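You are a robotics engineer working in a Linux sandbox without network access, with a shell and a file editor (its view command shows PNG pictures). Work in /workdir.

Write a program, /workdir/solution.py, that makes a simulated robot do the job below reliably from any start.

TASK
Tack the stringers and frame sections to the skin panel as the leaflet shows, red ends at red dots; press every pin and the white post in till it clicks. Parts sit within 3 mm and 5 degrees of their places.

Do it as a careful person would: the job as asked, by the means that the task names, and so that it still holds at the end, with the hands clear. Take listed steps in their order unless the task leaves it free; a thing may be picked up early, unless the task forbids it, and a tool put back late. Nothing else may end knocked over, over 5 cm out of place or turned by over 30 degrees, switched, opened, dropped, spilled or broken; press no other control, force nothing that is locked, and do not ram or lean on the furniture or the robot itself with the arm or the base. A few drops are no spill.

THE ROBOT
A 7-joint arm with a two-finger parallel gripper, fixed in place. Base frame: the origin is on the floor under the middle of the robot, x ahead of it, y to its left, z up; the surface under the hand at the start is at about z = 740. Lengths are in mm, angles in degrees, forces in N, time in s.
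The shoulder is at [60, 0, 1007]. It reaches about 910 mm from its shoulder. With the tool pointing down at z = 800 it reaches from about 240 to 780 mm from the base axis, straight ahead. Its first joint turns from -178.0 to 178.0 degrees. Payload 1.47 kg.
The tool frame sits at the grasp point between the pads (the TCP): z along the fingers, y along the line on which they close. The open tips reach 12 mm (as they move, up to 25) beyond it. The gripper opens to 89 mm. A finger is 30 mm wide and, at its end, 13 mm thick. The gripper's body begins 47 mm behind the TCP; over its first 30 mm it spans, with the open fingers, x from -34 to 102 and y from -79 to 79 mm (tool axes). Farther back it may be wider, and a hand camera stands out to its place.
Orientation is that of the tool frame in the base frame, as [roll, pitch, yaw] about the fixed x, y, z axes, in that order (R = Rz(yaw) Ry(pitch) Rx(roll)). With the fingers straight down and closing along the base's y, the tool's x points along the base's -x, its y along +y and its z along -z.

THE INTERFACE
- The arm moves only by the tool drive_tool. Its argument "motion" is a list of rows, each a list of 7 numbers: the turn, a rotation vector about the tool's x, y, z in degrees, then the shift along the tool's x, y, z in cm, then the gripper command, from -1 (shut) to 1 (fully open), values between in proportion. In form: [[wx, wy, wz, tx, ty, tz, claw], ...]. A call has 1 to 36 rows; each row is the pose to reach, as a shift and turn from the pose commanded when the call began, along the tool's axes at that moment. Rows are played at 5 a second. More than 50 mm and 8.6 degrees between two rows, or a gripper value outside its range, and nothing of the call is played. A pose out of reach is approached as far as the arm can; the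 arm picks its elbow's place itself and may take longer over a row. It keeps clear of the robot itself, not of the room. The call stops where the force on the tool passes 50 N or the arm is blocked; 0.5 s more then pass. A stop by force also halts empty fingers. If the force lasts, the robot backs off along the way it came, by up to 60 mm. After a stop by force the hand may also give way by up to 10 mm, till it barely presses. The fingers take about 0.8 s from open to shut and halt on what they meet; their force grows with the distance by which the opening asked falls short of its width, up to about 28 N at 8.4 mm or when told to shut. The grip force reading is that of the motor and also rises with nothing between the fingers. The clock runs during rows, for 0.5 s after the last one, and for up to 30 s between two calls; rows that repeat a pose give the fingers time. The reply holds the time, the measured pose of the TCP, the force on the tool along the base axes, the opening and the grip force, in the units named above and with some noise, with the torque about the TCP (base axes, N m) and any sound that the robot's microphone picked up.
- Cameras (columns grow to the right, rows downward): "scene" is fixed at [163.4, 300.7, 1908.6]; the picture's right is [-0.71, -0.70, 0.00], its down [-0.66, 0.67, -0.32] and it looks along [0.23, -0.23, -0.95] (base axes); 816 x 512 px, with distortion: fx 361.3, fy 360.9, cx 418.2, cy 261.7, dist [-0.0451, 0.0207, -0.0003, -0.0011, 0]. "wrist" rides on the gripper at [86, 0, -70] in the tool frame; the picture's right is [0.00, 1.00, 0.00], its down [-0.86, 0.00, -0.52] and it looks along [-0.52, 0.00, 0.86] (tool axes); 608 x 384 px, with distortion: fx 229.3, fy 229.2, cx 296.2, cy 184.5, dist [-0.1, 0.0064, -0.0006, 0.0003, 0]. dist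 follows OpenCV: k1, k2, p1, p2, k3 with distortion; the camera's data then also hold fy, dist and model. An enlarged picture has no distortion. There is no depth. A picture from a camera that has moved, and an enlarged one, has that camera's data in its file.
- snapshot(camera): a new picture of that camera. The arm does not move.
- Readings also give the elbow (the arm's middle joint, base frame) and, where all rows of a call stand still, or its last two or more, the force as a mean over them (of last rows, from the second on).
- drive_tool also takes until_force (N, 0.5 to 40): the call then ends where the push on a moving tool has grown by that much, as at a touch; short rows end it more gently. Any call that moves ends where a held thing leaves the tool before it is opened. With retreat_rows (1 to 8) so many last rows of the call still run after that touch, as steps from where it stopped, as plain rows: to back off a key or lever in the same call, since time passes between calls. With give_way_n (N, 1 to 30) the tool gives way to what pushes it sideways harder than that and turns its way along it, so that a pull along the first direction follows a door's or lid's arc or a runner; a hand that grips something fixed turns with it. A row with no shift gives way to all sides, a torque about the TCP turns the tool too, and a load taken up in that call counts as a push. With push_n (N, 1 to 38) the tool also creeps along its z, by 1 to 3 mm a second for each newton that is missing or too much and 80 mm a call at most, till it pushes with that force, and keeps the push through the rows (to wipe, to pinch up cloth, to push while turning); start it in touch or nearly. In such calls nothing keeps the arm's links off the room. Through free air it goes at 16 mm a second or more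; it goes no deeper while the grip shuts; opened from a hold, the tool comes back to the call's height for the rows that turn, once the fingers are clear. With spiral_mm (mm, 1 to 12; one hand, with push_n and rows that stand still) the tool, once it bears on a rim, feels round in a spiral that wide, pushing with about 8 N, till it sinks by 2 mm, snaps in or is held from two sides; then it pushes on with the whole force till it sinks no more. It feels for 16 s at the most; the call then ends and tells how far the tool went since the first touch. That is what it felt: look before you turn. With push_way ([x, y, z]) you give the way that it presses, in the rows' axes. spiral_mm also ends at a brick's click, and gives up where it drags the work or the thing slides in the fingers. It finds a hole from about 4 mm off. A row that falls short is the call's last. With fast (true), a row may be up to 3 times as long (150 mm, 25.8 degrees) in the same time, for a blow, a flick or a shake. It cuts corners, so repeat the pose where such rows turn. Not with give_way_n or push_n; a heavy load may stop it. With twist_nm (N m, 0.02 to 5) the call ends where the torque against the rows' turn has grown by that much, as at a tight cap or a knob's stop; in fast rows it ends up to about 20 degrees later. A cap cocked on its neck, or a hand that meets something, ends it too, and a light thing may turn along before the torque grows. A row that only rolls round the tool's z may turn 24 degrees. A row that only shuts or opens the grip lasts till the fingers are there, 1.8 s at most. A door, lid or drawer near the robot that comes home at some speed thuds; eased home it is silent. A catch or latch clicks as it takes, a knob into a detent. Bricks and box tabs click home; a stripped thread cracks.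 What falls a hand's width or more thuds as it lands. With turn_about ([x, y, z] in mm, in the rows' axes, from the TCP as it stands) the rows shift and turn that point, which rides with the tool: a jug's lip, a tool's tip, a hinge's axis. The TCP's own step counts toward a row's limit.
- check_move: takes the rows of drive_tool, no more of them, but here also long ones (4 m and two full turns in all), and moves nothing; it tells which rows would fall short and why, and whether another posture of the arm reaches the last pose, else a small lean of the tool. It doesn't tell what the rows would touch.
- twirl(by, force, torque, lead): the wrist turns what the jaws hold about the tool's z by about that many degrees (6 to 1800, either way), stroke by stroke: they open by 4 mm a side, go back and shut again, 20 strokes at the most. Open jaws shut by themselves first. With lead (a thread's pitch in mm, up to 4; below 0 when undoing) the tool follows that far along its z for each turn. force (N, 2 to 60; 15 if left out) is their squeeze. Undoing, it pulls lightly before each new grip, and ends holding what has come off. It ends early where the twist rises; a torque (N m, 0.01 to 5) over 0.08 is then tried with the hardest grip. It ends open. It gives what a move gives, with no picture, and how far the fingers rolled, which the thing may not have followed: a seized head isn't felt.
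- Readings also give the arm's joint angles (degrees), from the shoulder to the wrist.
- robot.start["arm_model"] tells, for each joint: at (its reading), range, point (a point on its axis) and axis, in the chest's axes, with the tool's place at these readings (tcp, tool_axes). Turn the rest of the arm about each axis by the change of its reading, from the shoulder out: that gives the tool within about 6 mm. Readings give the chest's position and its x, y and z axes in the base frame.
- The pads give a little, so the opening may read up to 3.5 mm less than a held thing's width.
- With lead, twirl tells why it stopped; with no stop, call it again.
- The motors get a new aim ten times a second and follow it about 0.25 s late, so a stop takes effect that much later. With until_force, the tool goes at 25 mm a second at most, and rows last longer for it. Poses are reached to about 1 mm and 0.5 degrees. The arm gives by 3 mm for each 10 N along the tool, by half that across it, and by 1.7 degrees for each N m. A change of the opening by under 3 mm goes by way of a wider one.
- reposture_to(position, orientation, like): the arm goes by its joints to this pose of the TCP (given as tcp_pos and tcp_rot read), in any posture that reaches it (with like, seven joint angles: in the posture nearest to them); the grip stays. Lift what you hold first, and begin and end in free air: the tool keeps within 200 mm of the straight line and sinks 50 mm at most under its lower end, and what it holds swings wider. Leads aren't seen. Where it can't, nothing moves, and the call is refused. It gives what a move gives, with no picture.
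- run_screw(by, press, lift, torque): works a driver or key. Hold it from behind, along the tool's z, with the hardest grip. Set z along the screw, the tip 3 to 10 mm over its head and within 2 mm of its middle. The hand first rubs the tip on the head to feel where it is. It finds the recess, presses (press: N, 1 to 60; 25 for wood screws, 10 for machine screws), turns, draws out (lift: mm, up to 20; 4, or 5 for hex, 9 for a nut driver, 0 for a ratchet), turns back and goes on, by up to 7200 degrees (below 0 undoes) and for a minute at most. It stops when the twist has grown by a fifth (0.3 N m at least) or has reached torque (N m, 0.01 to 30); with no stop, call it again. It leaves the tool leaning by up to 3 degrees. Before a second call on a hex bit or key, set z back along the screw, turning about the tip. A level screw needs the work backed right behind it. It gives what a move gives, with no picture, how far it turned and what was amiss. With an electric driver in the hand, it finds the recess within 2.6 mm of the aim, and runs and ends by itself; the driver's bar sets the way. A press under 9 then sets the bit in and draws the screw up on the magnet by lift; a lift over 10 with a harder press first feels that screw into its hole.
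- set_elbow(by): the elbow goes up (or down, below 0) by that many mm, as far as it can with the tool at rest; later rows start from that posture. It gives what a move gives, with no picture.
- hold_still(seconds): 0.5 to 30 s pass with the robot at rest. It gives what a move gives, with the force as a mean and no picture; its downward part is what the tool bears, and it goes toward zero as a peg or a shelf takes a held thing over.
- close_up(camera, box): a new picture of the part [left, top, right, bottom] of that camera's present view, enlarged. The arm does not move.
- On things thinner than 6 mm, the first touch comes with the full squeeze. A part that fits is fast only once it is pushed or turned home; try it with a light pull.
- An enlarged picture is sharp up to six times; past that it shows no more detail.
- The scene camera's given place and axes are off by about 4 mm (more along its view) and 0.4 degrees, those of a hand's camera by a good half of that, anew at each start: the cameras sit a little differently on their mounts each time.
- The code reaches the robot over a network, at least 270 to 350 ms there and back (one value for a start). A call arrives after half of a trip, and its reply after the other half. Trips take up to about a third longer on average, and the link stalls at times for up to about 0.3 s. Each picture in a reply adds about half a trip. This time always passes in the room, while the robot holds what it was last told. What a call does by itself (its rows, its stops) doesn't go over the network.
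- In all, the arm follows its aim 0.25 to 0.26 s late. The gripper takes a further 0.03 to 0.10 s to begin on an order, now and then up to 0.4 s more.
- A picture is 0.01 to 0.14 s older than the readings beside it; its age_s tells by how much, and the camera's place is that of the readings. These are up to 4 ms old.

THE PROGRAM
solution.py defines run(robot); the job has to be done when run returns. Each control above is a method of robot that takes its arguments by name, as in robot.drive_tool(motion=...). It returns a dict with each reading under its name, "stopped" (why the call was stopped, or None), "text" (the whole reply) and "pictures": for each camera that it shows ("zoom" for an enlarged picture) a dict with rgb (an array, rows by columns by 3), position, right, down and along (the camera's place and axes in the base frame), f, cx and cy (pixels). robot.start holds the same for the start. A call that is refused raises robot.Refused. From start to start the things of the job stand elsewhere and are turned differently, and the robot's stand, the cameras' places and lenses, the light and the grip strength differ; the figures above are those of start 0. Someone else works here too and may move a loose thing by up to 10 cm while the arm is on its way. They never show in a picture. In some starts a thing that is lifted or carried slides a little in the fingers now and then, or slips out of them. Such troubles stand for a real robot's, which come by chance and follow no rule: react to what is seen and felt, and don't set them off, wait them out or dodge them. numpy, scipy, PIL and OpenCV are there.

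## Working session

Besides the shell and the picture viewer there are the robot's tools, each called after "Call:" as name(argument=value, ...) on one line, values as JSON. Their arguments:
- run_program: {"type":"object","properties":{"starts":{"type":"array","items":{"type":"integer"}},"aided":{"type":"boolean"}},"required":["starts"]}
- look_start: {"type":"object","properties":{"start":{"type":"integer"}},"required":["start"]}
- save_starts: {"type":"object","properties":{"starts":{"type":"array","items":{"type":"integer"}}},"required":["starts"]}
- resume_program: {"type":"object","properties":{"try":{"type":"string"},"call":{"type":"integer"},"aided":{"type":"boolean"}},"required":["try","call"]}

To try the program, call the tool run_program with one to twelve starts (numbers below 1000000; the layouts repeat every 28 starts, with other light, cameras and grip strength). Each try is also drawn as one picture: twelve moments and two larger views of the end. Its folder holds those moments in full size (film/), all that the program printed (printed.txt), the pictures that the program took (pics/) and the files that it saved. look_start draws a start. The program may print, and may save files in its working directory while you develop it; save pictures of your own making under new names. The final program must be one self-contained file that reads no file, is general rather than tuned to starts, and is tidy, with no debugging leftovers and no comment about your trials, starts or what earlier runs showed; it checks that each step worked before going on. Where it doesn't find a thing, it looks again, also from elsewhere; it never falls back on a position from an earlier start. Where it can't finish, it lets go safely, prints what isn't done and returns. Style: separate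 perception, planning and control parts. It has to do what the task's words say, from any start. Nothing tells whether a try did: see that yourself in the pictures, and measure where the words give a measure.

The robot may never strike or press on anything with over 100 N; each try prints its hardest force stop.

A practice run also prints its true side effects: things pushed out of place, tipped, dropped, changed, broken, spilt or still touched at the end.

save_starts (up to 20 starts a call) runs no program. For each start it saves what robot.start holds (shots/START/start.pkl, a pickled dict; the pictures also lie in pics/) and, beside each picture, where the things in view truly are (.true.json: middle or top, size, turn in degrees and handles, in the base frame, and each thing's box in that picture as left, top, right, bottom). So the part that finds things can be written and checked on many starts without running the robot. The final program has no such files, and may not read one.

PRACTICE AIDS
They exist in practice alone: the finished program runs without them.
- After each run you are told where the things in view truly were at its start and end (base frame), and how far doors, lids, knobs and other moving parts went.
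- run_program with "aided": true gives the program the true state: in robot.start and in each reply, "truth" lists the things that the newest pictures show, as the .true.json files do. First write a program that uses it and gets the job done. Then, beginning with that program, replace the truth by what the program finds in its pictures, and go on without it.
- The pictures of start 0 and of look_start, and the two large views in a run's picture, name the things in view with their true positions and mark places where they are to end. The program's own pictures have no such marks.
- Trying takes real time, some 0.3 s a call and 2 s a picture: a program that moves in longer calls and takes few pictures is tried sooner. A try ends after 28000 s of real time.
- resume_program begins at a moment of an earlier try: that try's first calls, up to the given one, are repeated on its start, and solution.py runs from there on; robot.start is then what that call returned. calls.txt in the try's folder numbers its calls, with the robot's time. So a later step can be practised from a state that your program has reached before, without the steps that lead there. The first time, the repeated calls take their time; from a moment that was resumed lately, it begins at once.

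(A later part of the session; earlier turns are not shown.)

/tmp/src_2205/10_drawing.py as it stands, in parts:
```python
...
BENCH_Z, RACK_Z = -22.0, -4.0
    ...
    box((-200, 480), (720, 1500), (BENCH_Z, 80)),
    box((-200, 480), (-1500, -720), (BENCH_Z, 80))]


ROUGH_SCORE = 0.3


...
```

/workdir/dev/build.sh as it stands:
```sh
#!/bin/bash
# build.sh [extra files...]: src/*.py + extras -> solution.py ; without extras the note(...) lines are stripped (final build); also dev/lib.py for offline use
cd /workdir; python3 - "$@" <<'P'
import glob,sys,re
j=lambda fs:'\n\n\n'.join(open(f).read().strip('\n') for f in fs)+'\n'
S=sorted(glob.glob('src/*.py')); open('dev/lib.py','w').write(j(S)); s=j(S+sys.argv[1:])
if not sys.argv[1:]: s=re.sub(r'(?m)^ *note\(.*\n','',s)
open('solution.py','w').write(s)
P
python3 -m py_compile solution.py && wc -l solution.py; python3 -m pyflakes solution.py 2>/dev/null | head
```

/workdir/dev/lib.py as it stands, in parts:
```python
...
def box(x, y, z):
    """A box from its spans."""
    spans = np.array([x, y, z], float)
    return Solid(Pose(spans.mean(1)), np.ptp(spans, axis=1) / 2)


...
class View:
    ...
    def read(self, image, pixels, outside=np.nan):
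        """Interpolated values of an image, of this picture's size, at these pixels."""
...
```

```bash
cd /workdir; cat src/34_pins.py src/30_study.py
```

```text
# ======================================================================================
# Perception: pins and the post
# ======================================================================================

PLUNGER = 3.0


def pin_rim(kind):
    """Points round a pin's silhouette, one to a row.

    Columns: station along the pin, offset across it, bulge of the end face, the outward
    normal (along, across), the room inside, whether it is steel there, and a weight.
    """
    stations, radii = np.array(kind.outline, float).T
    rows = []
    for side in (1, -1):
        for s in np.r_[kind.head + 1.5, np.linspace(kind.head + 7, kind.shoulder - 1.5, 8)]:
            rows.append((s, side * np.interp(s, stations, radii), 0, 0, side, 5, 0, 1))
        for s in np.linspace(kind.shoulder + 3, kind.point - 4.5, 3):
            r = np.interp(s, stations, radii)
            rows.append((s, side * r, 0, 0, side, r, kind is not POST, 1))
        for end, s, r in ((-1, kind.head, kind.radius - 0.3),
                          (1, kind.shoulder, np.interp(kind.shoulder - 0.01, stations, radii))):
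            for angle in np.radians((25, 45, 62) if end < 0 or kind is POST else (0, 45)):
                rows.append((s, side * r * np.sin(angle), end * r * np.cos(angle),
                             end * 0.95, side * 0.3 * np.sin(angle), 3, 0, 1.2))
        rows.append((kind.head + 3, side * kind.radius, 0, 0, side, 5, 0, 1))
    rows.append((kind.point - 0.7, 0, 0, 1, 0, 5, kind is not POST, 1))
    if kind is not POST:
        rows.append((kind.head - PLUNGER, 0, -2, -1, 0, 1.5, 1, 1.5))
    return np.array(rows, float)


PIN_RIMS = {kind: pin_rim(kind) for kind in PIN_KINDS}


def pin_scores(studies, kind, middles, axes, band):
    """For each pose, the contrast across its silhouette: about 1 where a pin truly is."""
    s, across, bulge, out_along, out_across, room, steel, weight = PIN_RIMS[kind].T
    total, count = 0.0, 0.0
    for study in studies:
        sight = unit(middles - study.view.camera.p)
        sideways = unit(np.cross(axes, sight))
        lengthwise = np.cross(sight, sideways)
        radial = np.cross(sideways, axes)
        radial *= np.sign((radial * lengthwise).sum(1, keepdims=True))
        rim = middles[:, None] + np.c_[s, across, bulge] @ np.stack([axes, sideways, radial], 1)
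        out = np.c_[out_along, out_across] @ np.stack([lengthwise, sideways], 1)
        wide = max(band, 2.4 / study.view.scale(middles[0]))
        both = np.stack([rim - out * np.minimum(wide, room)[:, None], rim + out * wide])
        pixels = study.view.project(both)
        values = np.where(steel > 0, study.view.read(study.likeness[STEEL], pixels),
                          study.view.read(study.likeness[kind], pixels))
        values[study.view.read(study.relief, pixels, 1e4) > both[..., 2] + 5] = np.nan
        known = ~np.isnan(values)
        inside, outside = np.nan_to_num(values)
        contrast = np.where(known[1], np.clip(inside - outside, -1, 1), 0.5 * np.minimum(inside, 1))
        total = total + (contrast * known[0]) @ weight
        count = count + known[0] @ weight
    return total / np.maximum(count, 0.6 * weight.sum() * len(studies))


def climb(rate, middles, axes, constrain, stages, rng, tries=70):
    """Improve several poses at once by ever smaller random steps. Returns them and their rates."""
    for size, band in stages:
        shifts, swings = rng.normal(size=(2, len(middles), tries, 3)) * size
        shifts[:, 0] = swings[:, 0] = 0
        m, a = constrain((middles[:, None] + shifts).reshape(-1, 3),
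                         unit(axes[:, None] + swings / 16).reshape(-1, 3))
        elite = np.argsort(-rate(m, a, band).reshape(-1, tries), 1)[:, :max(3, tries // 20), None]
        middles, axes = (np.take_along_axis(x.reshape(-1, tries, 3), elite, 1).mean(1)
                         for x in (m, a))
        middles, axes = constrain(middles, unit(axes))
    return middles, axes, rate(middles, axes, stages[-1][1])


ROUGH_STAGES = [(3, 3), (2, 2.5), (1.3, 2), (0.8, 1.5)]
FINE_STAGES = [(1, 1.5), (0.7, 1.2), (0.5, 1), (0.3, 0.8), (0.2, 0.8), (0.1, 0.8)]


def fit_pin(rate, kind, middles, axes, constrain, starts=5):
    """The best (pose, score) that can be reached from some guesses, either way round."""
    rng = np.random.default_rng(0)
    middles, axes = constrain(middles, axes)
    best = np.argsort(-rate(middles, axes, 3.0))[:starts]
    middles, axes, scores = climb(rate, middles[best], axes[best], constrain, ROUGH_STAGES, rng)
    middle, axis = middles[scores.argmax()], axes[scores.argmax()]
    middles = np.array([middle, middle + axis * (kind.head + kind.shoulder)])
    middles, axes, scores = climb(rate, middles, np.array([axis, -axis]), constrain,
                                  ROUGH_STAGES[2:] + FINE_STAGES, rng, 160)
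    return pose_along(middles[scores.argmax()], axes[scores.argmax()]), scores.max()


def rate_at_rest(studies, bench, kind):
    """Rates poses by the pictures, less for those that hover or sink into known things."""
    obstacles = bench.obstacles(bench.of(kind, placed=False))
    stations, radii = kind.beads.T
    front = stations > kind.balance

    def rate(middles, axes, band):
        beads = middles[:, None] + stations[:, None] * axes[:, None]
        room = obstacles.distance(beads, 20) - radii
        sunk = np.maximum(-room.min(1) - 1, 0)
        hover = np.maximum(np.maximum(room[:, front].min(1), room[:, ~front].min(1)) - 3, 0)
        return (pin_scores(studies, kind, middles, axes, band) - np.minimum(0.04 * sunk, 0.2)
                - np.minimum(0.02 * hover, 0.12) * (abs(axes[:, 2]) < 0.99))
    return rate


def lying_on(bench, kind):
    """Constraint for a pin that lies flat."""
    def constrain(middles, axes):
        return kind.lying(np.c_[middles[:, :2], bench.level_under(middles)], axes)
    return constrain


def standing_in_hole(bench, kind):
    """Constraint for a pin that stands in a hole of a rack or of the work, not always home."""
    holes = bench.panel([place.p for place in kind.rack_places + kind.places])

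    def constrain(middles, axes):
        nearest = holes[np.linalg.norm(middles[:, None] - holes, axis=2).argmin(1)]
        return (nearest + np.clip(middles - nearest, (-2, -2, 0), (2, 2, 9)),
                np.zeros_like(axes) - UP)
    return constrain


def anywhere_on(bench, kind):
    """Constraint for a pin that may lean or stand: low, but not inside the bench top."""
    def constrain(middles, axes):
        level = np.hypot(axes[:, 0], axes[:, 1])
        lowest = np.max([r * level - s * axes[:, 2] for s, r in kind.outline], 0)
        return np.c_[middles[:, :2], np.clip(middles[:, 2], bench.top + lowest - 0.5,
                                             bench.top + 70)], axes
    return constrain


def pin_at(studies, bench, kind, pixels):
    """The best (pose, score) of a pin that covers some of these pixels of the last study."""
    rng, view = np.random.default_rng(1), studies[-1].view
    level = bench.level_under(view.on_level(pixels.mean(0), bench.panel.p[2] + 6))
    rate = rate_at_rest(studies, bench, kind)

    def seen_at(heights):
        return view.on_level(pixels[rng.integers(len(pixels), size=len(heights))],
                             level + heights[:, None])

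    def guesses(points, slopes):
        axes = unit(heading(rng.uniform(0, 2 * np.pi, len(points))) + np.tan(slopes)[:, None] * UP)
        return points - kind.balance * axes, axes
    best = fit_pin(rate, kind, *guesses(seen_at(np.full(900, 6.0)), np.zeros(900)),
                   lying_on(bench, kind))
    if best[1] > (0.72 if len(studies) == 1 else 0.85):
        return best
    points = seen_at(rng.uniform(5, 45, 4000 * len(studies)))
    points = points[np.argsort(-average_likeness(studies, kind, points[:, None], len(studies) - 0.5))]
    middles, axes = guesses(points[:4000], rng.uniform(-1.57, 1.57, 4000))
    standing = standing_in_hole(bench, kind)
    near = np.linalg.norm(standing(middles, axes)[0] - middles, axis=1) < 10
    if near.any():
        best = max(best, fit_pin(functools.partial(pin_scores, studies, kind), kind, middles[near],
                                 axes[near], standing), key=lambda fit: fit[1])
    free = fit_pin(rate, kind, np.vstack([middles, best[0].p]), np.vstack([axes, best[0].axis]),
                   anywhere_on(bench, kind), 4 * len(studies) + 1)
    return free if free[1] > best[1] + 0.15 / len(studies) ** 1.3 else best


def find_pins(study, bench, kind):
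    """The loose pins of a kind in a study, as Things."""
    view, found, scale = study.view, [], study.pixels_per_mm
    left = ((np.nan_to_num(study.likeness[kind]) > 0.5) & ~study.foreign).astype(np.uint8)
    left = cv2.morphologyEx(left, cv2.MORPH_CLOSE, disc(1.5 * scale))
    for _ in range(14):
        cores = blobs(cv2.distanceTransform(left, cv2.DIST_L2, 3) > 4.3 * study.scale)
        if not cores:
            break
        pixels = np.stack(cores[0][::-1], 1)
        thing = Thing(kind, *pin_at([study], bench, kind, pixels))
        covered = view.cover([s.corners() for s in thing.solids], 1.5 * scale)
        if thing.score > 0.4 and covered[cores[0]].any():
            left[covered] = 0
            if all(np.linalg.norm(other.pose.p - thing.pose.p) > 9 for other in found):
                found.append(thing)
        else:
            core = np.zeros_like(left)
            core[cores[0]] = 1
            left[cv2.dilate(core, disc(4 * scale)) > 0] = 0
    return found


def pin_body(thing):
    """Points along the axis of a pin's thick part."""
    kind = thing.kind
    return thing.pose([(s, 0, 0) for s in np.linspace(kind.head + 5, kind.shoulder - 5, 9)])


def note_pins(study, bench):
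    """Bring the bench's loose pins up to date with what a study shows."""
    def overlap(a, b):
        first, second = (study.view.project(pin_body(pin)) for pin in (a, b))
        apart = np.linalg.norm(first[:, None] - second, axis=2) / study.view.scale(a.pose.p)
        return apart[4, 4] < 10 or (apart.min(1) < 5).mean() > 0.5

    for kind in PIN_KINDS:
        for old in filter(study.shows_well, bench.of(kind, placed=False)):
            sight = unit(study.view.camera.p - old.pose.p)
            if average_likeness([study], kind, pin_body(old) + 6 * sight, 1) < 0.3:
                bench.forget(old)
        if not bench.lacks(kind):
            continue
        for thing in filter(study.frames, find_pins(study, bench, kind)):
            rivals = [old for old in bench.of(kind, placed=False) if overlap(thing, old)]
            if bench.may_lie(thing) and (study.shows_well(thing) or not rivals):
                bench.forget(*rivals)
                bench.things.append(thing)


def pin_from_sides(studies, bench, thing):
    """(pose, score) of a pin that is about where it is thought to be, from several studies."""
    return pin_at(studies, bench, thing.kind, studies[-1].view.project(pin_body(thing)))


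def pin_nearby(study, bench, thing):
    """(pose, score) of a pin in one study, if it is within a few mm of its known pose."""
    kind, pose = thing.kind, thing.pose
    rate = functools.partial(pin_scores, [study], kind)
    if bench.lies_flat(thing):
        middles, axes, scores = climb(rate, pose.p[None], pose.axis[None], lying_on(bench, kind),
                                      ROUGH_STAGES[2:] + FINE_STAGES, np.random.default_rng(0), 160)
        if scores[0] > 0.5:
            return pose.aligned(pose_along(middles[0], axes[0])), scores[0]
    return pose, rate(pose.p[None], pose.axis[None], 1.5)[0]


def edge_field(view, kind, part, step):
    """Direction and strength of the edges about a held pin, whatever their colours.

    Rows run along the pin from 12 mm behind its head; `part` is its pose in the tool frame.
    Also returns how far each point lies inside the pin's outline.
    """
    along, across = np.meshgrid(np.arange(kind.head - 12, kind.point + 10, step),
                                np.arange(-9.5, 9.51, step), indexing="ij")
    points = part.p + along[..., None] * part.axis + across[..., None] * [0, 1, 0]
    patch = tones(view.sample(view.rgb, view.tool(points), 0.0)) * [1, 2, 2]
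    lengthwise, sideways = np.gradient(cv2.GaussianBlur(patch, (0, 0), 0.2 / step), step, axis=(0, 1))
    field = ((lengthwise + 1j * sideways) ** 2).sum(-1)
    field /= abs(field) + 0.06
    depth = np.min([np.interp(along + shift, *np.array(kind.outline).T, 0, 0)
                    for shift in (-4, 0, 4)], 0) - abs(across)
    return np.dstack([field.real, field.imag]).astype(np.float32), depth


def movement_in_hand(before, after, kind, part):
    """How a held pin has moved between two views; in doubt, the least that fits.

    Returns its slide, its swing about its ring, and how well its head and its point match.
    The post is held by both its collars and cannot swing, so its front collar tells all.
    """
    step, along, aside, shifts, matches = 0.1, 50, 20, [], []
    (old, depth), (new, _) = (edge_field(view, kind, part, step) for view in (before, after))
    old[(depth > 1.2) | (depth < -6)] = 0
    options = np.arange(-along, along + 1) * step
    windows = [(kind.head - 5, kind.head + 4, 45), (kind.shoulder - 4, kind.point + 3, 21)]
    for low, high, margin in [(kind.shoulder - 7, kind.point, 21)] * 2 if kind is POST else windows:
        first, last = (round((s - kind.head + 12) / step) for s in (low, high))
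        pattern = old[first:last, margin:-margin]
        area = new[first - along:last + along, margin - aside:aside - margin]
        fit = cv2.matchTemplate(area, pattern, cv2.TM_CCORR).max(1) / (pattern ** 2).sum()
        best = (fit * (1 - 0.06 * abs(options))).argmax()
        shifts.append(options[best])
        matches.append(fit[best])
    sight = unit(part([kind.shoulder, 0, 0]) - before.tool.local(before.camera.p))
    lever = (kind.shoulder - kind.head + 4) / np.tan(angle_between(sight, part.axis))
    return shifts[0], (shifts[1] - shifts[0]) / lever, *matches


def skew_in_hand(view, kind, part):
    """How far a held pin's point stands aside, along the tool's y; it pivots on its ring."""
    step = 0.1
    lengthwise_edges = -edge_field(view, kind, part, step)[0][..., 0]
    stations = np.r_[np.linspace(-12, -5, 8) + kind.shoulder,
                     np.linspace(kind.shoulder + 3, kind.point - 5, 16)]
    radii = np.interp(stations, *np.array(kind.outline).T)
    options = np.arange(-3.4, 3.41, step)
    middles = options[:, None] * (stations - kind.head) / (kind.point - kind.head)
    rows = np.round((stations - kind.head + 12) / step).astype(int)
    columns = np.round((middles + np.array([radii, -radii])[:, None] + 9.5) / step).astype(int)
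    fit = lengthwise_edges[rows, np.clip(columns, 0, lengthwise_edges.shape[1] - 1)].mean((0, 2))
    fit = np.convolve(fit, np.hanning(11) / 5, "same")
    return options[fit.argmax()]
# ======================================================================================
# Perception: what each pixel is likely to show
# ======================================================================================

STEEL, PAPER = "steel", "paper"


def ramp(value, low, high):
    return np.clip((value - low) / (high - low), 0, 1).astype(np.float32)


def first_hits(view, solids, floor):
    """For each pixel, the nearest point of the solids or the floor, and that solid's index."""
    rows, columns = view.rgb.shape[:2]
    rays = view.rays(np.mgrid[0.5:columns:2, 0.5:rows:2].T).astype(np.float32)
    reach = (floor - view.camera.p[2]) / np.minimum(rays[..., 2], -1e-3)
    which = np.full(reach.shape, -1.0, np.float32)
    for index, solid in enumerate(solids):
        near, far = 0.0, reach
        for axis, start, half in zip(solid.pose.R.T, solid.pose.local(view.camera.p), solid.half):
            rate = rays @ axis.astype(np.float32) + 1e-9
            a, b = float(-half - start) / rate, float(half - start) / rate
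            near, far = np.maximum(near, np.minimum(a, b)), np.minimum(far, np.maximum(a, b))
        hit = (near > 0) & (near < far)
        reach[hit], which[hit] = near[hit], index
    points = (view.camera.p + rays * reach[..., None]).astype(np.float32)
    return tuple(cv2.resize(image, (columns, rows), interpolation=cv2.INTER_NEAREST)
                 for image in (points, which))


class Study:
    """A view read against what is known of the bench.

    `likeness` holds, for each material, a picture from 0 (not it) to 1 (it), with NaN
    where the hand or a known thing of that colour is in the way. `relief` is the height
    of the known surface in each pixel.
    """

    def __init__(self, view, bench, ignore=()):
        self.view = view
        bars = [bar for bar in bench.bars(placed=False) if bar not in ignore]
        known = ([t for t in bench.things if t.placed and t not in ignore]
                 + [bar for bar in bars if bar.score > ROUGH_SCORE])
        vague = view.cover([box((-15 - bar.kind.half_length, 15 + bar.kind.half_length), (-35, 75),
                                (0, 45)).at(bar.pose).corners()
                            for bar in bars if bar.kind is FRAME and bar not in known])
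        fixed = [s.at(bench.panel) for s in RACKS + [PANEL_BASE, bench.leaflet]
                 + SURROUNDINGS[:2]]
        plates = [(s, t.kind) for t in known if isinstance(t.kind, BarKind) for s in t.solids]
        self.ground = Obstacles(fixed, bench.top)
        points, which = first_hits(view, fixed + [s for s, _ in plates], bench.top)
        x, y, z = np.moveaxis(bench.panel.local(points), -1, 0)
        self.scale = view.scale(points)
        self.pixels_per_mm = min(float(np.median(self.scale)), 6.0)

        hand = view.hand_mask()
        on_bench = ((BENCH_X[0] < x) & (x < BENCH_X[1]) & (BENCH_Y[0] < y) & (y < BENCH_Y[1]))
        wood = (which < 0) & on_bench
        skin = (which == len(RACKS)) & (abs(x) < SKIN_HALF[0]) & (abs(y) < SKIN_HALF[1])
        fixture = (which >= 0) & (which <= len(RACKS))
        rack_top = fixture & (which < len(RACKS)) & (z > RACK_Z - 1)
        stringers = np.isin(which - len(fixed),
                            [i for i, (_, kind) in enumerate(plates) if kind is STRINGER])
        on_bar = which >= len(fixed)
        self.foreign = hand | self.grown(~(wood | fixture | on_bar))
        certain = on_bar | (which <= len(RACKS) + (bench.leaflet is not LEAFLET_ZONE))
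        self.relief = cv2.dilate(np.where(certain, points[..., 2], -1e3).astype(np.float32),
                                 disc(2 * self.pixels_per_mm))
        self.relief[hand] = 1e4

        self.tone = tones(cv2.GaussianBlur(view.rgb, (0, 0), 0.7))
        bare = wood & ~hand
        unclipped = bare & (view.rgb[..., 0] < 243)
        if unclipped.mean() > 0.08:
            bench.wood[1:] = np.median(self.tone[unclipped][::7, 1:], 0)
        if bare.mean() > 0.15:
            bench.wood[0] = np.median(self.tone[bare][::7, 0])
        self.red = is_red(balanced(view.rgb, bench.wood))
        plain = ~self.grown(~wood & ~skin)
        self.likeness = self.materials(self.tone - bench.wood, plain, ~self.grown(~fixture))
        work = skin | (on_bar & (abs(x) < SKIN_HALF[0]) & (abs(y) < SKIN_HALF[1]))
        for material, image in self.materials_on_work(self.tone - bench.wood).items():
            self.likeness[material][work] = image[work]

        frames = self.grown(on_bar & ~(work & stringers))
        look_alike = {GOLD: self.foreign, BLACK: self.grown(~(wood | work | rack_top)),
                      POST: self.foreign | frames | vague, STEEL: self.grown(~(wood | work)) | frames,
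                      STRINGER: self.foreign | self.grown(stringers),
                      FRAME: self.grown(~(wood | skin | stringers))}
        for material, mask in look_alike.items():
            set_pins = view.cover([s.corners() for t in known for s in t.solids
                                   if isinstance(t.kind, PinKind) and material in (t.kind, STEEL)],
                                  2 * self.pixels_per_mm)
            image = self.likeness[material]
            image[hand | ((mask | set_pins) & (image > 0.15))] = np.nan

    def redness(self):
        """A picture that is 1 well within red patches and falls to -1 at 12 mm from them."""
        red = self.red.astype(np.uint8)
        depth = (cv2.distanceTransform(red, cv2.DIST_L2, 3)
                 - cv2.distanceTransform(1 - red, cv2.DIST_L2, 3)) / self.scale
        return np.interp(depth, (-12, 0, 6), (-1, 0.4, 1)).astype(np.float32)

    def grown(self, mask):
        return cv2.dilate(mask.astype(np.uint8), disc(2 * self.pixels_per_mm)) > 0

    def materials(self, tone, plain, unlike_wood):
        """Likeness pictures from the tones, which are taken against the wood's."""
        light, red, yellow = np.moveaxis(tone, -1, 0)
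        not_green = np.maximum(ramp(red, -0.23, -0.16), ramp(-light, 1.4, 1.7))
        grey = ramp(-yellow, 0.05, 0.17) * ramp(-abs(red + 0.06), -0.16, -0.1)
        sooty = ramp(-light, 0.55, 1.05) * ramp(-yellow, -0.03, 0.1) * not_green
        brass = np.where(unlike_wood, ramp(yellow, -0.15, 0.05) * ramp(red, -0.09, -0.02),
                         ramp(yellow, 0.12, 0.42) * ramp(red, -0.04, 0.03))
        gleam = (cv2.morphologyEx(brass, cv2.MORPH_CLOSE, disc(3.8 * self.pixels_per_mm))
                 * ramp(light, -0.45, -0.25))
        return {GOLD: np.maximum(brass, gleam),
                BLACK: (ramp(-light, 0.35, 0.8) * not_green
                        * cv2.dilate(sooty, disc(2 * self.pixels_per_mm))),
                POST: grey * ramp(light + 0.45 * plain, -0.25, -0.05),
                STEEL: grey * ramp(light, -0.8, -0.5),
                PAPER: grey * ramp(light, -0.35, -0.15),
                STRINGER: ramp(yellow, 0.03, 0.11) * ramp(-red, 0.02, 0.07) * not_green,
                FRAME: grey * ramp(light, -1.2, -0.85)}

    def materials_on_work(self, tone):
        """Likeness pictures against the skin and the bars on it, where shade is deep and tinted.

        Black goes beyond 1, so that a black pin still stands out from its own shadow.
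        """
        light, red, yellow = np.moveaxis(tone, -1, 0)
        pale = (ramp(0.6 * red - 0.8 * yellow, -0.01, 0.08) * ramp(light, -1.2, -0.8)
                * ramp(-red, -0.12, -0.03))
        thin = cv2.morphologyEx(light.astype(np.float32), cv2.MORPH_TOPHAT, disc(4 * self.pixels_per_mm))
        return {BLACK: 4 * ramp(-light - 3 * yellow, 1.55, 3.2), POST: pale,
                STEEL: np.maximum(pale, ramp(thin, 0.15, 0.45) * ramp(light, -1.7, -1.3)
                                  * ramp(-yellow, -0.15, -0.05))}

    def shows(self, points):
        """Whether each point is in the picture and not hidden by anything known."""
        return self.view.sample(self.relief, points, 1e4) < points[..., 2] + 3

    def frames(self, thing):
        """Whether all of a thing is within the picture and most of it is clear of the hand."""
        relief = self.view.sample(self.relief, thing.corners)
        return not np.isnan(relief).any() and (relief < 1e3).mean() > 0.8

    def shows_well(self, thing):
        return self.frames(thing) and self.shows(thing.corners + 2 * UP).mean() > 0.65


def average_likeness(studies, material, points, least):
    """Mean likeness over the last axis of some points, counting those that can be seen."""
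    total, count = 0.0, 0
    for study in studies:
        pixels = study.view.project(points)
        values = study.view.read(study.likeness[material], pixels)
        seen = (study.view.read(study.relief, pixels, 1e4) < points[..., 2] + 3) & ~np.isnan(values)
        total, count = total + np.where(seen, np.minimum(values, 1), 0).sum(-1), count + seen.sum(-1)
    return total / np.maximum(count, least)


def find_leaflet(studies, panel):
    """The leaflet's solid in the panel frame, from where its white lower margin is."""
    half = LEAFLET_HALF_WIDTH
    edge = np.linspace(-half + 4, half - 4, 12)
    on = LEAFLET_SLOPE([(0, y, 4) for y in edge] + [(0, s * (half - 4), z) for s in (1, -1)
                                                    for z in (6, 12, 18)])
    off = np.array([(-5, y, 0) for y in edge] + [(x, s * (half + 6), 0) for s in (1, -1)
                                                 for x in (0, 3, 6)])
    x, y, angle = (a.ravel() for a in np.meshgrid(
        np.arange(222, 280, 4), np.arange(-110, 111, 4), np.arange(-4.5, 4.6, 1.5) * DEG))
    middles = np.c_[x, y, np.full(len(x), BENCH_Z)][:, None]
    white = [average_likeness(studies, PAPER, panel(middles + points @ rot_z(-angle)), 12)
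             for points in (on, off)]
    fit = white[0] - white[1]
    if fit.max() < 0.5:
        return LEAFLET_ZONE
    best = fit > fit.max() - 0.02
    return LEAFLET.at(Pose(middles[best, 0].mean(0), rot_z(angle[best].mean())))
```

```bash
cd /workdir; grep -n 'WIDEST_GAP' src/*; sed -i '/^WIDEST_GAP/d' src/40_kinematics.py; sed -i 's/_note(/_record(/g' src/60_arm.py; grep -n '_note' dev/x_*.py | head -3; python3 - <<'P'
import re
f='/workdir/src/10_drawing.py'; s=open(f).read()
s=s.replace('''    box((-200, 480), (-1500, -720), (BENCH_Z, 80))]


ROUGH_SCORE = 0.3
''','''    box((-200, 480), (-1500, -720), (BENCH_Z, 80))]

ROUGH_SCORE = 0.3
''')
open(f,'w').write(s)
P
dev/build.sh; awk 'length>100 {print FILENAME": "FNR": "length}' src/*.py | wc -l; sed -n 1,60p src/40_kinematics.py
```

```text
src/40_kinematics.py:6:WIDEST_GAP = 88.0
3066 solution.py
24
# ======================================================================================
# Planning: the arm and its hand
# ======================================================================================

FINGER_HALF_WIDTH = 15.0


def finger_reach(gap):
    """How far the fingertips stand beyond the TCP; they move on an arc."""
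    return 25.2 - 55 + np.sqrt(55 ** 2 - (gap / 2 - 9.5) ** 2)


@functools.lru_cache(maxsize=64)
def finger_points(gap):
    """Points on both fingers in the tool frame."""
    wide, face, tip = (-FINGER_HALF_WIDTH, FINGER_HALF_WIDTH), gap / 2, finger_reach(gap)
    one = np.vstack([shell(wide, (face, face + 13), (tip - 18, tip), 3.4),
                     shell(wide, (face, face + 14), (tip - 42, tip - 23), 7),
                     shell((-14, 14), (face, face + 32), (tip - 72, tip - 50), 12)])
    return np.vstack([one, one * [1, -1, 1]])


HAND_POINTS = np.vstack([
    shell((-28, 30), (-53, 53), (-160, -48), 18),
    shell((-7, 7), (-88, 88), (-97, -50), 16),
    shell((-58, -32), (-20, 20), (-124, -86), 13),
    Pose([94, 0, -85], rot_y(-31 * DEG))(shell((-13, 13), (-14, 14), (-13, 13), 9)),
    np.linspace([38, 0, -128], [82, 0, -98], 5)])


class Kinematics:
    """The arm as a z-y-z-y-z-y-z chain, with its link offsets taken from the robot's model."""

    def __init__(self, start):
        model = start["arm_model"]
        chest = Pose(start["chest position"], np.array(start["chest axes"]).T)
        self.low, self.high = np.radians(model["range"]).T
        upright, joints = Pose(), []
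        for point, axis, angle in zip(model["point"], model["axis"], np.radians(model["at"])):
            joints.append(upright(point))
            undo = turn(-angle * unit(axis))
            upright = upright @ Pose(point - undo @ point, undo)
        tool = upright @ Pose(model["tcp"], np.array(model["tool_axes"]).T)
        in_plane = np.array([1.0, 0.0, 1.0])
        self.shoulder = chest(joints[0])
        self.upper = (joints[3] - joints[0]) * in_plane
        self.fore = (joints[5] - joints[3]) * in_plane
        self.hand = (tool.p - joints[5]) * in_plane
        self.mount = tool.R.round()
        self.refused = []

    def links(self, q):
        """Elbow, wrist, wrist axis, TCP and tool axes for an array of postures."""
        upper = rot_z(q[:, 0]) @ rot_y(q[:, 1]) @ rot_z(q[:, 2])
        fore = upper @ rot_y(q[:, 3])
        hand = fore @ rot_z(q[:, 4]) @ rot_y(q[:, 5])
        elbow = self.shoulder + upper @ self.upper
        wrist = elbow + fore @ self.fore
        tool = hand @ rot_z(q[:, 6]) @ self.mount
        return elbow, wrist, hand[:, :, 1], wrist + hand @ self.hand, tool
```

Call:
run_program(starts=[18,19,20,21,22,23,24,25,26,27])

```text
start 18: the program ran to its end; ended at 1663 s after 988 calls; force stops 0; side effects: none; picture: runs/057_start18/film.png
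truly, at the start (base frame, mm): stringer middle [416.0, 202.0, 751.0], turned 0.0 degrees; frame section middle [441.0, -273.0, 760.0], turned -90.0 degrees; stringer middle [416.0, 267.0, 751.0], turned 0.0 degrees; frame section middle [441.0, -345.0, 760.0], turned -90.0 degrees; gold tack pin middle [494.0, 435.0, 746.0], turned -31.0 degrees; gold tack pin middle [238.0, 112.0, 746.0], turned 97.0 degrees; gold tack pin middle [593.0, 151.0, 746.0], turned 4.0 degrees; gold tack pin middle [324.0, 420.0, 746.0], turned 48.0 degrees; gold tack pin middle [235.0, 305.0, 746.0], turned -21.0 degrees; gold tack pin middle [675.0, 272.0, 746.0], turned 38.0 degrees; black tack pin middle [260.0, -251.0, 746.0], turned 39.0 degrees; black tack pin middle [631.0, -495.0, 746.0], turned -18.0 degrees; black tack pin middle [618.0, -332.0, 746.0], turned -145.0 degrees; black tack pin middle [261.0, -449.0, 746.0], turned -128.0 degrees; black tack pin middle [600.0, -234.0, 746.0], turned 136.0 degrees; black tack pin middle [315.0, -315.0, 746.0], turned 107.0 degrees
truly, at the end (base frame, mm): stringer middle [460.0, -37.0, 773.0], turned -90.0 degrees; frame section middle [405.0, 37.0, 782.0], turned -90.0 degrees; stringer middle [360.0, -38.0, 773.0], turned -90.0 degrees; frame section middle [406.0, -94.0, 782.0], turned -90.0 degrees; gold tack pin middle [456.0, -37.0, 775.0], turned 129.0 degrees; gold tack pin middle [356.0, -37.0, 775.0], turned -166.0 degrees; gold tack pin middle [355.0, -157.0, 775.0], turned -5.0 degrees; gold tack pin middle [456.0, 83.0, 775.0], turned 61.0 degrees; gold tack pin middle [356.0, 83.0, 775.0], turned 67.0 degrees; gold tack pin middle [455.0, -157.0, 775.0], turned 87.0 degrees; black tack pin middle [318.0,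 -102.0, 775.0], turned 85.0 degrees; black tack pin middle [406.0, -102.0, 775.0], turned -139.0 degrees; black tack pin middle [406.0, 28.0, 775.0], turned -162.0 degrees; black tack pin middle [318.0, 28.0, 775.0], turned -160.0 degrees; black tack pin middle [494.0, -102.0, 775.0], turned -30.0 degrees; black tack pin middle [494.0, 28.0, 775.0], turned -75.0 degrees
Trying again: a gold pin has left the fingers
Trying again: no free way to the next place
Trying again: no free way to the next place
Trying again: no free way to the next place
Trying again: a black pin has moved in the fingers
Trying again: a move was stopped: the held thing left the tool; the commanded pose is now the measured one
Trying again: a black pin was not gripped
All parts are set.

start 19: the program ran to its end; ended at 1325 s after 781 calls; force stops 0; side effects: none; picture: runs/057_start19/film.png
truly, at the start (base frame, mm): stringer middle [486.0, 202.0, 751.0], turned 0.0 degrees; frame section middle [511.0, -274.0, 760.0], turned -90.0 degrees; stringer middle [486.0, 267.0, 751.0], turned 0.0 degrees; frame section middle [511.0, -346.0, 760.0], turned -90.0 degrees; gold tack pin middle [303.0, 113.0, 746.0], turned -17.0 degrees; gold tack pin middle [321.0, 389.0, 746.0], turned -118.0 degrees; gold tack pin middle [386.0, 395.0, 746.0], turned 80.0 degrees; gold tack pin middle [317.0, 326.0, 746.0], turned -175.0 degrees; gold tack pin middle [554.0, 431.0, 746.0], turned -103.0 degrees; gold tack pin middle [406.0, 480.0, 746.0], turned 104.0 degrees; black tack pin middle [688.0, -379.0, 746.0], turned -166.0 degrees; black tack pin middle [331.0, -549.0, 746.0], turned 148.0 degrees; black tack pin middle [692.0, -439.0, 746.0], turned -54.0 degrees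; black tack pin middle [553.0, -520.0, 746.0], turned -113.0 degrees; black tack pin middle [361.0, -236.0, 746.0], turned 56.0 degrees; black tack pin middle [377.0, -494.0, 746.0], turned -78.0 degrees
truly, at the end (base frame, mm): stringer middle [531.0, -38.0, 773.0], turned -90.0 degrees; frame section middle [477.0, 36.0, 782.0], turned -90.0 degrees; stringer middle [431.0, -38.0, 773.0], turned -90.0 degrees; frame section middle [477.0, -94.0, 782.0], turned -90.0 degrees; gold tack pin middle [426.0, -38.0, 775.0], turned 144.0 degrees; gold tack pin middle [526.0, 83.0, 775.0], turned 69.0 degrees; gold tack pin middle [426.0, -158.0, 775.0], turned 101.0 degrees; gold tack pin middle [526.0, -158.0, 775.0], turned 109.0 degrees; gold tack pin middle [526.0, -38.0, 775.0], turned 121.0 degrees; gold tack pin middle [426.0, 82.0, 775.0], turned 95.0 degrees; black tack pin middle [388.0, 28.0, 775.0], turned 171.0 degrees; black tack pin middle [564.0, 27.0, 775.0], turned -152.0 degrees; black tack pin middle [388.0, -103.0, 775.0], turned -135.0 degrees; black tack pin middle [564.0, -102.0, 775.0], turned -150.0 degrees; black tack pin middle [476.0, -103.0, 775.0], turned -146.0 degrees; black tack pin middle [476.0, 27.0, 775.0], turned -162.0 degrees
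Trying again: a black pin has left the fingers
All parts are set.

start 20: the program ran to its end; ended at 1321 s after 777 calls; force stops 0; side effects: none; picture: runs/057_start20/film.png
truly, at the start (base frame, mm): stringer middle [416.0, 202.0, 751.0], turned 0.0 degrees; frame section middle [440.0, -274.0, 760.0], turned -90.0 degrees; stringer middle [416.0, 267.0, 751.0], turned 0.0 degrees; frame section middle [440.0, -346.0, 760.0], turned -90.0 degrees; gold tack pin middle [258.0, 54.0, 746.0], turned -41.0 degrees; gold tack pin middle [272.0, 375.0, 746.0], turned -106.0 degrees; gold tack pin middle [495.0, 407.0, 746.0], turned -47.0 degrees; gold tack pin middle [578.0, 438.0, 746.0], turned 146.0 degrees; gold tack pin middle [355.0, 467.0, 746.0], turned 77.0 degrees; gold tack pin middle [343.0, 400.0, 746.0], turned 32.0 degrees; black tack pin middle [321.0, -545.0, 746.0], turned -16.0 degrees; black tack pin middle [410.0, -507.0, 746.0], turned -89.0 degrees; black tack pin middle [622.0, -329.0, 746.0], turned 133.0 degrees; black tack pin middle [676.0, -417.0, 746.0], turned -116.0 degrees; black tack pin middle [334.0, -456.0, 746.0], turned -87.0 degrees; black tack pin middle [581.0, -503.0, 746.0], turned 41.0 degrees
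truly, at the end (base frame, mm): stringer middle [460.0, -38.0, 773.0], turned -90.0 degrees; frame section middle [406.0, 36.0, 782.0], turned -90.0 degrees; stringer middle [360.0, -38.0, 773.0], turned -90.0 degrees; frame section middle [406.0, -93.0, 782.0], turned -90.0 degrees; gold tack pin middle [355.0, -158.0, 775.0], turned 143.0 degrees; gold tack pin middle [355.0, -37.0, 775.0], turned -136.0 degrees; gold tack pin middle [455.0, -158.0, 775.0], turned 93.0 degrees; gold tack pin middle [356.0, 83.0, 775.0], turned 18.0 degrees; gold tack pin middle [455.0, -38.0, 775.0], turned 113.0 degrees; gold tack pin middle [456.0, 82.0, 775.0], turned -93.0 degrees; black tack pin middle [318.0, 27.0, 775.0], turned -174.0 degrees; black tack pin middle [493.0, 27.0, 775.0], turned -131.0 degrees; black tack pin middle [463.0, -228.0, 746.0], turned 95.0 degrees; black tack pin middle [406.0, 27.0, 775.0], turned -159.0 degrees; black tack pin middle [406.0, -103.0, 775.0], turned 164.0 degrees; black tack pin middle [494.0, -103.0, 775.0], turned -165.0 degrees
Trying again: a frame section is not where it was seen
Trying again: a move was stopped: the held thing left the tool; the commanded pose is now the measured one
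Stopped: a move was stopped: the arm was blocked (arm near the robot's body); the commanded pose is now the measured one
Not done: 1 x black pin, 1 x white post

start 21: the program ran to its end; ended at 1441 s after 816 calls; force stops 0; side effects: none; picture: runs/057_start21/film.png
truly, at the start (base frame, mm): stringer middle [522.0, 308.0, 751.0], turned 0.0 degrees; frame section middle [547.0, -167.0, 760.0], turned -90.0 degrees; stringer middle [522.0, 373.0, 751.0], turned 0.0 degrees; frame section middle [547.0, -239.0, 760.0], turned -90.0 degrees; gold tack pin middle [676.0, 453.0, 746.0], turned -177.0 degrees; gold tack pin middle [338.0, 216.0, 746.0], turned 76.0 degrees; gold tack pin middle [417.0, 507.0, 746.0], turned 77.0 degrees; gold tack pin middle [700.0, 279.0, 746.0], turned 134.0 degrees; gold tack pin middle [348.0, 521.0, 746.0], turned 44.0 degrees; gold tack pin middle [374.0, 594.0, 746.0], turned -50.0 degrees; black tack pin middle [492.0, -427.0, 746.0], turned 54.0 degrees; black tack pin middle [360.0, 125.0, 746.0], turned 3.0 degrees; black tack pin middle [375.0, -258.0, 746.0], turned 33.0 degrees; black tack pin middle [351.0, -120.0, 746.0], turned -26.0 degrees; black tack pin middle [325.0, -170.0, 746.0], turned -165.0 degrees; black tack pin middle [424.0, -393.0, 746.0], turned 100.0 degrees
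truly, at the end (base frame, mm): stringer middle [566.0, 68.0, 773.0], turned -90.0 degrees; frame section middle [512.0, 143.0, 782.0], turned -90.0 degrees; stringer middle [466.0, 69.0, 773.0], turned -90.0 degrees; frame section middle [512.0, 13.0, 782.0], turned -90.0 degrees; gold tack pin middle [462.0, -51.0, 775.0], turned 95.0 degrees; gold tack pin middle [462.0, 69.0, 775.0], turned 115.0 degrees; gold tack pin middle [462.0, 189.0, 775.0], turned 95.0 degrees; gold tack pin middle [562.0, -51.0, 775.0], turned 125.0 degrees; gold tack pin middle [562.0, 189.0, 775.0], turned 72.0 degrees; gold tack pin middle [562.0, 69.0, 775.0], turned 59.0 degrees; black tack pin middle [599.0, 4.0, 775.0], turned -162.0 degrees; black tack pin middle [424.0, 4.0, 775.0], turned -163.0 degrees; black tack pin middle [511.0, 134.0, 775.0], turned -162.0 degrees; black tack pin middle [424.0, 134.0, 775.0], turned -158.0 degrees; black tack pin middle [512.0, 4.0, 775.0], turned 164.0 degrees; black tack pin middle [599.0, 134.0, 775.0], turned -150.0 degrees
All parts are set.

start 22: the program ran to its end; ended at 1342 s after 803 calls; force stops 0; side effects: none; picture: runs/057_start22/film.png
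truly, at the start (base frame, mm): stringer middle [557.0, 273.0, 751.0], turned 0.0 degrees; frame section middle [582.0, -203.0, 760.0], turned -90.0 degrees; stringer middle [557.0, 338.0, 751.0], turned 0.0 degrees; frame section middle [582.0, -275.0, 760.0], turned -90.0 degrees; gold tack pin middle [361.0, 355.0, 746.0], turned -78.0 degrees; gold tack pin middle [367.0, 399.0, 746.0], turned 28.0 degrees; gold tack pin middle [636.0, 487.0, 746.0], turned -123.0 degrees; gold tack pin middle [487.0, 519.0, 746.0], turned 176.0 degrees; gold tack pin middle [385.0, 445.0, 746.0], turned 19.0 degrees; gold tack pin middle [419.0, 494.0, 746.0], turned -70.0 degrees; black tack pin middle [622.0, -457.0, 746.0], turned -104.0 degrees; black tack pin middle [382.0, -168.0, 746.0], turned -139.0 degrees; black tack pin middle [413.0, -376.0, 746.0], turned -8.0 degrees; black tack pin middle [750.0, -230.0, 746.0], turned -35.0 degrees; black tack pin middle [379.0, -294.0, 746.0], turned -129.0 degrees; black tack pin middle [459.0, -452.0, 746.0], turned 155.0 degrees
truly, at the end (base frame, mm): stringer middle [601.0, 33.0, 773.0], turned -90.0 degrees; frame section middle [547.0, 107.0, 782.0], turned -90.0 degrees; stringer middle [501.0, 33.0, 773.0], turned -90.0 degrees; frame section middle [547.0, -23.0, 782.0], turned -90.0 degrees; gold tack pin middle [597.0, 33.0, 775.0], turned 55.0 degrees; gold tack pin middle [597.0, -87.0, 775.0], turned 109.0 degrees; gold tack pin middle [497.0, -87.0, 775.0], turned 107.0 degrees; gold tack pin middle [497.0, 33.0, 775.0], turned 15.0 degrees; gold tack pin middle [497.0, 153.0, 775.0], turned 71.0 degrees; gold tack pin middle [597.0, 153.0, 775.0], turned 71.0 degrees; black tack pin middle [459.0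, 98.0, 775.0], turned -161.0 degrees; black tack pin middle [459.0, -32.0, 775.0], turned -147.0 degrees; black tack pin middle [635.0, -32.0, 775.0], turned -136.0 degrees; black tack pin middle [547.0, 98.0, 775.0], turned -152.0 degrees; black tack pin middle [547.0, -32.0, 775.0], turned -144.0 degrees; black tack pin middle [635.0, 98.0, 775.0], turned -167.0 degrees
Trying again: a black pin has moved in the fingers
All parts are set.

start 23: the program ran to its end; ended at 1328 s after 781 calls; force stops 0; side effects: none; picture: runs/057_start23/film.png
truly, at the start (base frame, mm): stringer middle [522.0, 167.0, 751.0], turned 0.0 degrees; frame section middle [547.0, -309.0, 760.0], turned -90.0 degrees; stringer middle [522.0, 232.0, 751.0], turned 0.0 degrees; frame section middle [547.0, -381.0, 760.0], turned -90.0 degrees; gold tack pin middle [697.0, 390.0, 746.0], turned 152.0 degrees; gold tack pin middle [326.0, 347.0, 746.0], turned 124.0 degrees; gold tack pin middle [423.0, 432.0, 746.0], turned -4.0 degrees; gold tack pin middle [341.0, 272.0, 746.0], turned 148.0 degrees; gold tack pin middle [772.0, 235.0, 746.0], turned -45.0 degrees; gold tack pin middle [619.0, 418.0, 746.0], turned 166.0 degrees; black tack pin middle [357.0, -550.0, 746.0], turned 27.0 degrees; black tack pin middle [690.0, -434.0, 746.0], turned 40.0 degrees; black tack pin middle [487.0, -512.0, 746.0], turned 37.0 degrees; black tack pin middle [769.0, -472.0, 746.0], turned 144.0 degrees; black tack pin middle [444.0, -570.0, 746.0], turned 156.0 degrees; black tack pin middle [382.0, -407.0, 746.0], turned -25.0 degrees
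truly, at the end (base frame, mm): stringer middle [566.0, -73.0, 773.0], turned -90.0 degrees; frame section middle [512.0, 1.0, 782.0], turned -90.0 degrees; stringer middle [466.0, -73.0, 773.0], turned -90.0 degrees; frame section middle [512.0, -129.0, 782.0], turned -90.0 degrees; gold tack pin middle [462.0, -193.0, 775.0], turned 95.0 degrees; gold tack pin middle [562.0, -73.0, 775.0], turned 111.0 degrees; gold tack pin middle [562.0, 47.0, 775.0], turned 72.0 degrees; gold tack pin middle [562.0, -193.0, 775.0], turned 111.0 degrees; gold tack pin middle [462.0, 47.0, 775.0], turned 60.0 degrees; gold tack pin middle [462.0, -73.0, 775.0], turned 154.0 degrees; black tack pin middle [424.0, -8.0, 775.0], turned -116.0 degrees; black tack pin middle [512.0, -138.0, 775.0], turned -155.0 degrees; black tack pin middle [512.0, -8.0, 775.0], turned -173.0 degrees; black tack pin middle [424.0, -138.0, 775.0], turned -123.0 degrees; black tack pin middle [600.0, -8.0, 775.0], turned -152.0 degrees; black tack pin middle [600.0, -138.0, 775.0], turned -148.0 degrees
All parts are set.

start 24: the program ran to its end; ended at 1313 s after 769 calls; force stops 0; side effects: none; picture: runs/057_start24/film.png
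truly, at the start (base frame, mm): stringer middle [522.0, 167.0, 751.0], turned 0.0 degrees; frame section middle [547.0, -309.0, 760.0], turned -90.0 degrees; stringer middle [522.0, 232.0, 751.0], turned 0.0 degrees; frame section middle [546.0, -381.0, 760.0], turned -90.0 degrees; gold tack pin middle [464.0, 413.0, 746.0], turned -2.0 degrees; gold tack pin middle [319.0, 251.0, 746.0], turned 153.0 degrees; gold tack pin middle [607.0, 359.0, 746.0], turned -100.0 degrees; gold tack pin middle [753.0, 401.0, 746.0], turned -57.0 degrees; gold tack pin middle [699.0, 292.0, 746.0], turned 16.0 degrees; gold tack pin middle [662.0, 326.0, 746.0], turned -82.0 degrees; black tack pin middle [423.0, -487.0, 746.0], turned -75.0 degrees; black tack pin middle [452.0, -526.0, 746.0], turned 136.0 degrees; black tack pin middle [422.0, -339.0, 746.0], turned 81.0 degrees; black tack pin middle [685.0, -449.0, 746.0], turned 123.0 degrees; black tack pin middle [437.0, -430.0, 746.0], turned -80.0 degrees; black tack pin middle [644.0, -493.0, 746.0], turned 73.0 degrees
truly, at the end (base frame, mm): stringer middle [566.0, -73.0, 773.0], turned -90.0 degrees; frame section middle [512.0, 1.0, 782.0], turned -90.0 degrees; stringer middle [466.0, -73.0, 773.0], turned -90.0 degrees; frame section middle [512.0, -129.0, 782.0], turned -90.0 degrees; gold tack pin middle [562.0, 47.0, 775.0], turned 68.0 degrees; gold tack pin middle [562.0, -193.0, 775.0], turned 108.0 degrees; gold tack pin middle [462.0, 47.0, 775.0], turned 72.0 degrees; gold tack pin middle [462.0, -73.0, 775.0], turned 112.0 degrees; gold tack pin middle [562.0, -73.0, 775.0], turned 109.0 degrees; gold tack pin middle [462.0, -193.0, 775.0], turned 6.0 degrees; black tack pin middle [512.0,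 -138.0, 775.0], turned -175.0 degrees; black tack pin middle [512.0, -8.0, 775.0], turned -161.0 degrees; black tack pin middle [599.0, -8.0, 775.0], turned 136.0 degrees; black tack pin middle [599.0, -138.0, 775.0], turned -158.0 degrees; black tack pin middle [424.0, -138.0, 775.0], turned -7.0 degrees; black tack pin middle [423.0, -8.0, 775.0], turned -175.0 degrees
All parts are set.

start 25: the program ran to its end; ended at 1360 s after 789 calls; force stops 0; side effects: none; picture: runs/057_start25/film.png
truly, at the start (base frame, mm): stringer middle [451.0, 96.0, 751.0], turned 0.0 degrees; frame section middle [476.0, -380.0, 760.0], turned -90.0 degrees; stringer middle [451.0, 161.0, 751.0], turned 0.0 degrees; frame section middle [476.0, -452.0, 760.0], turned -90.0 degrees; gold tack pin middle [500.0, 375.0, 746.0], turned 95.0 degrees; gold tack pin middle [367.0, 284.0, 746.0], turned -157.0 degrees; gold tack pin middle [717.0, 253.0, 746.0], turned 20.0 degrees; gold tack pin middle [276.0, 200.0, 746.0], turned -165.0 degrees; gold tack pin middle [659.0, 327.0, 746.0], turned -178.0 degrees; gold tack pin middle [287.0, 298.0, 746.0], turned -99.0 degrees; black tack pin middle [313.0, -350.0, 746.0], turned 24.0 degrees; black tack pin middle [321.0, -489.0, 746.0], turned 100.0 degrees; black tack pin middle [274.0, -368.0, 746.0], turned -76.0 degrees; black tack pin middle [566.0, -587.0, 746.0], turned -96.0 degrees; black tack pin middle [459.0, -675.0, 746.0], turned 25.0 degrees; black tack pin middle [292.0, -616.0, 746.0], turned 173.0 degrees
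truly, at the end (base frame, mm): stringer middle [495.0, -144.0, 773.0], turned -90.0 degrees; frame section middle [441.0, -70.0, 782.0], turned -90.0 degrees; stringer middle [395.0, -144.0, 773.0], turned -90.0 degrees; frame section middle [441.0, -200.0, 782.0], turned -90.0 degrees; gold tack pin middle [391.0, -264.0, 775.0], turned 158.0 degrees; gold tack pin middle [491.0, -24.0, 775.0], turned 122.0 degrees; gold tack pin middle [391.0, -144.0, 775.0], turned 165.0 degrees; gold tack pin middle [491.0, -144.0, 775.0], turned 110.0 degrees; gold tack pin middle [391.0, -24.0, 775.0], turned 106.0 degrees; gold tack pin middle [491.0, -264.0, 775.0], turned 111.0 degrees; black tack pin middle [529.0, -209.0, 775.0], turned -148.0 degrees; black tack pin middle [353.0, -209.0, 775.0], turned -8.0 degrees; black tack pin middle [441.0, -79.0, 775.0], turned -168.0 degrees; black tack pin middle [529.0, -79.0, 775.0], turned -148.0 degrees; black tack pin middle [441.0, -209.0, 775.0], turned -174.0 degrees; black tack pin middle [353.0, -79.0, 775.0], turned -161.0 degrees
Trying again: a black pin is not where it was seen
All parts are set.

start 26: the program ran to its end; ended at 1313 s after 768 calls; force stops 0; side effects: none; picture: runs/057_start26/film.png
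truly, at the start (base frame, mm): stringer middle [451.0, 237.0, 751.0], turned 0.0 degrees; frame section middle [476.0, -238.0, 760.0], turned -90.0 degrees; stringer middle [451.0, 302.0, 751.0], turned 0.0 degrees; frame section middle [476.0, -310.0, 760.0], turned -90.0 degrees; gold tack pin middle [280.0, 149.0, 746.0], turned 59.0 degrees; gold tack pin middle [272.0, 455.0, 746.0], turned -62.0 degrees; gold tack pin middle [608.0, 467.0, 746.0], turned -173.0 degrees; gold tack pin middle [376.0, 480.0, 746.0], turned 72.0 degrees; gold tack pin middle [258.0, 264.0, 746.0], turned -101.0 degrees; gold tack pin middle [652.0, 411.0, 746.0], turned -133.0 degrees; black tack pin middle [253.0, -156.0, 746.0], turned 62.0 degrees; black tack pin middle [287.0, -203.0, 746.0], turned -1.0 degrees; black tack pin middle [582.0, -371.0, 746.0], turned -21.0 degrees; black tack pin middle [679.0, -327.0, 746.0], turned 129.0 degrees; black tack pin middle [334.0, -467.0, 746.0], turned -91.0 degrees; black tack pin middle [268.0, -425.0, 746.0], turned 119.0 degrees
truly, at the end (base frame, mm): stringer middle [495.0, -3.0, 773.0], turned -90.0 degrees; frame section middle [441.0, 72.0, 782.0], turned -90.0 degrees; stringer middle [396.0, -2.0, 773.0], turned -90.0 degrees; frame section middle [441.0, -58.0, 782.0], turned -90.0 degrees; gold tack pin middle [391.0, -122.0, 775.0], turned 145.0 degrees; gold tack pin middle [491.0, -122.0, 775.0], turned 119.0 degrees; gold tack pin middle [391.0, -2.0, 775.0], turned 112.0 degrees; gold tack pin middle [491.0, 118.0, 775.0], turned 57.0 degrees; gold tack pin middle [391.0, 118.0, 775.0], turned 64.0 degrees; gold tack pin middle [491.0, -2.0, 775.0], turned 71.0 degrees; black tack pin middle [529.0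, -67.0, 775.0], turned -149.0 degrees; black tack pin middle [353.0, 63.0, 775.0], turned -158.0 degrees; black tack pin middle [353.0, -67.0, 775.0], turned -84.0 degrees; black tack pin middle [441.0, -67.0, 775.0], turned -19.0 degrees; black tack pin middle [441.0, 63.0, 775.0], turned -173.0 degrees; black tack pin middle [529.0, 63.0, 775.0], turned -149.0 degrees
Trying again: a black pin is not where it was seen
All parts are set.

start 27: the program ran to its end; ended at 1471 s after 816 calls; force stops 0; side effects: none; picture: runs/057_start27/film.png
truly, at the start (base frame, mm): stringer middle [486.0, 202.0, 751.0], turned 0.0 degrees; frame section middle [511.0, -274.0, 760.0], turned -90.0 degrees; stringer middle [486.0, 267.0, 751.0], turned 0.0 degrees; frame section middle [511.0, -346.0, 760.0], turned -90.0 degrees; gold tack pin middle [618.0, 440.0, 746.0], turned -49.0 degrees; gold tack pin middle [323.0, 336.0, 746.0], turned -60.0 degrees; gold tack pin middle [375.0, 468.0, 746.0], turned 12.0 degrees; gold tack pin middle [724.0, 381.0, 746.0], turned 141.0 degrees; gold tack pin middle [311.0, 36.0, 746.0], turned -104.0 degrees; gold tack pin middle [704.0, 212.0, 746.0], turned 140.0 degrees; black tack pin middle [309.0, -58.0, 746.0], turned -155.0 degrees; black tack pin middle [342.0, -359.0, 746.0], turned -82.0 degrees; black tack pin middle [759.0, -404.0, 746.0], turned 67.0 degrees; black tack pin middle [342.0, -243.0, 746.0], turned -96.0 degrees; black tack pin middle [576.0, -517.0, 746.0], turned 116.0 degrees; black tack pin middle [479.0, -534.0, 746.0], turned -150.0 degrees
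truly, at the end (base frame, mm): stringer middle [531.0, -38.0, 773.0], turned -90.0 degrees; frame section middle [476.0, 36.0, 782.0], turned -90.0 degrees; stringer middle [431.0, -38.0, 773.0], turned -90.0 degrees; frame section middle [476.0, -94.0, 782.0], turned -90.0 degrees; gold tack pin middle [526.0, -38.0, 775.0], turned 119.0 degrees; gold tack pin middle [526.0, -158.0, 775.0], turned 108.0 degrees; gold tack pin middle [526.0, 82.0, 775.0], turned 69.0 degrees; gold tack pin middle [426.0, 83.0, 775.0], turned 33.0 degrees; gold tack pin middle [426.0, -38.0, 775.0], turned -105.0 degrees; gold tack pin middle [426.0, -158.0, 775.0], turned 84.0 degrees; black tack pin middle [388.0, -103.0, 775.0], turned 134.0 degrees; black tack pin middle [564.0, 28.0, 775.0], turned -150.0 degrees; black tack pin middle [476.0, -103.0, 775.0], turned -145.0 degrees; black tack pin middle [564.0, -102.0, 775.0], turned -172.0 degrees; black tack pin middle [388.0, 28.0, 775.0], turned 135.0 degrees; black tack pin middle [476.0, 27.0, 775.0], turned -161.0 degrees
Trying again: a black pin was not gripped
All parts are set.
```

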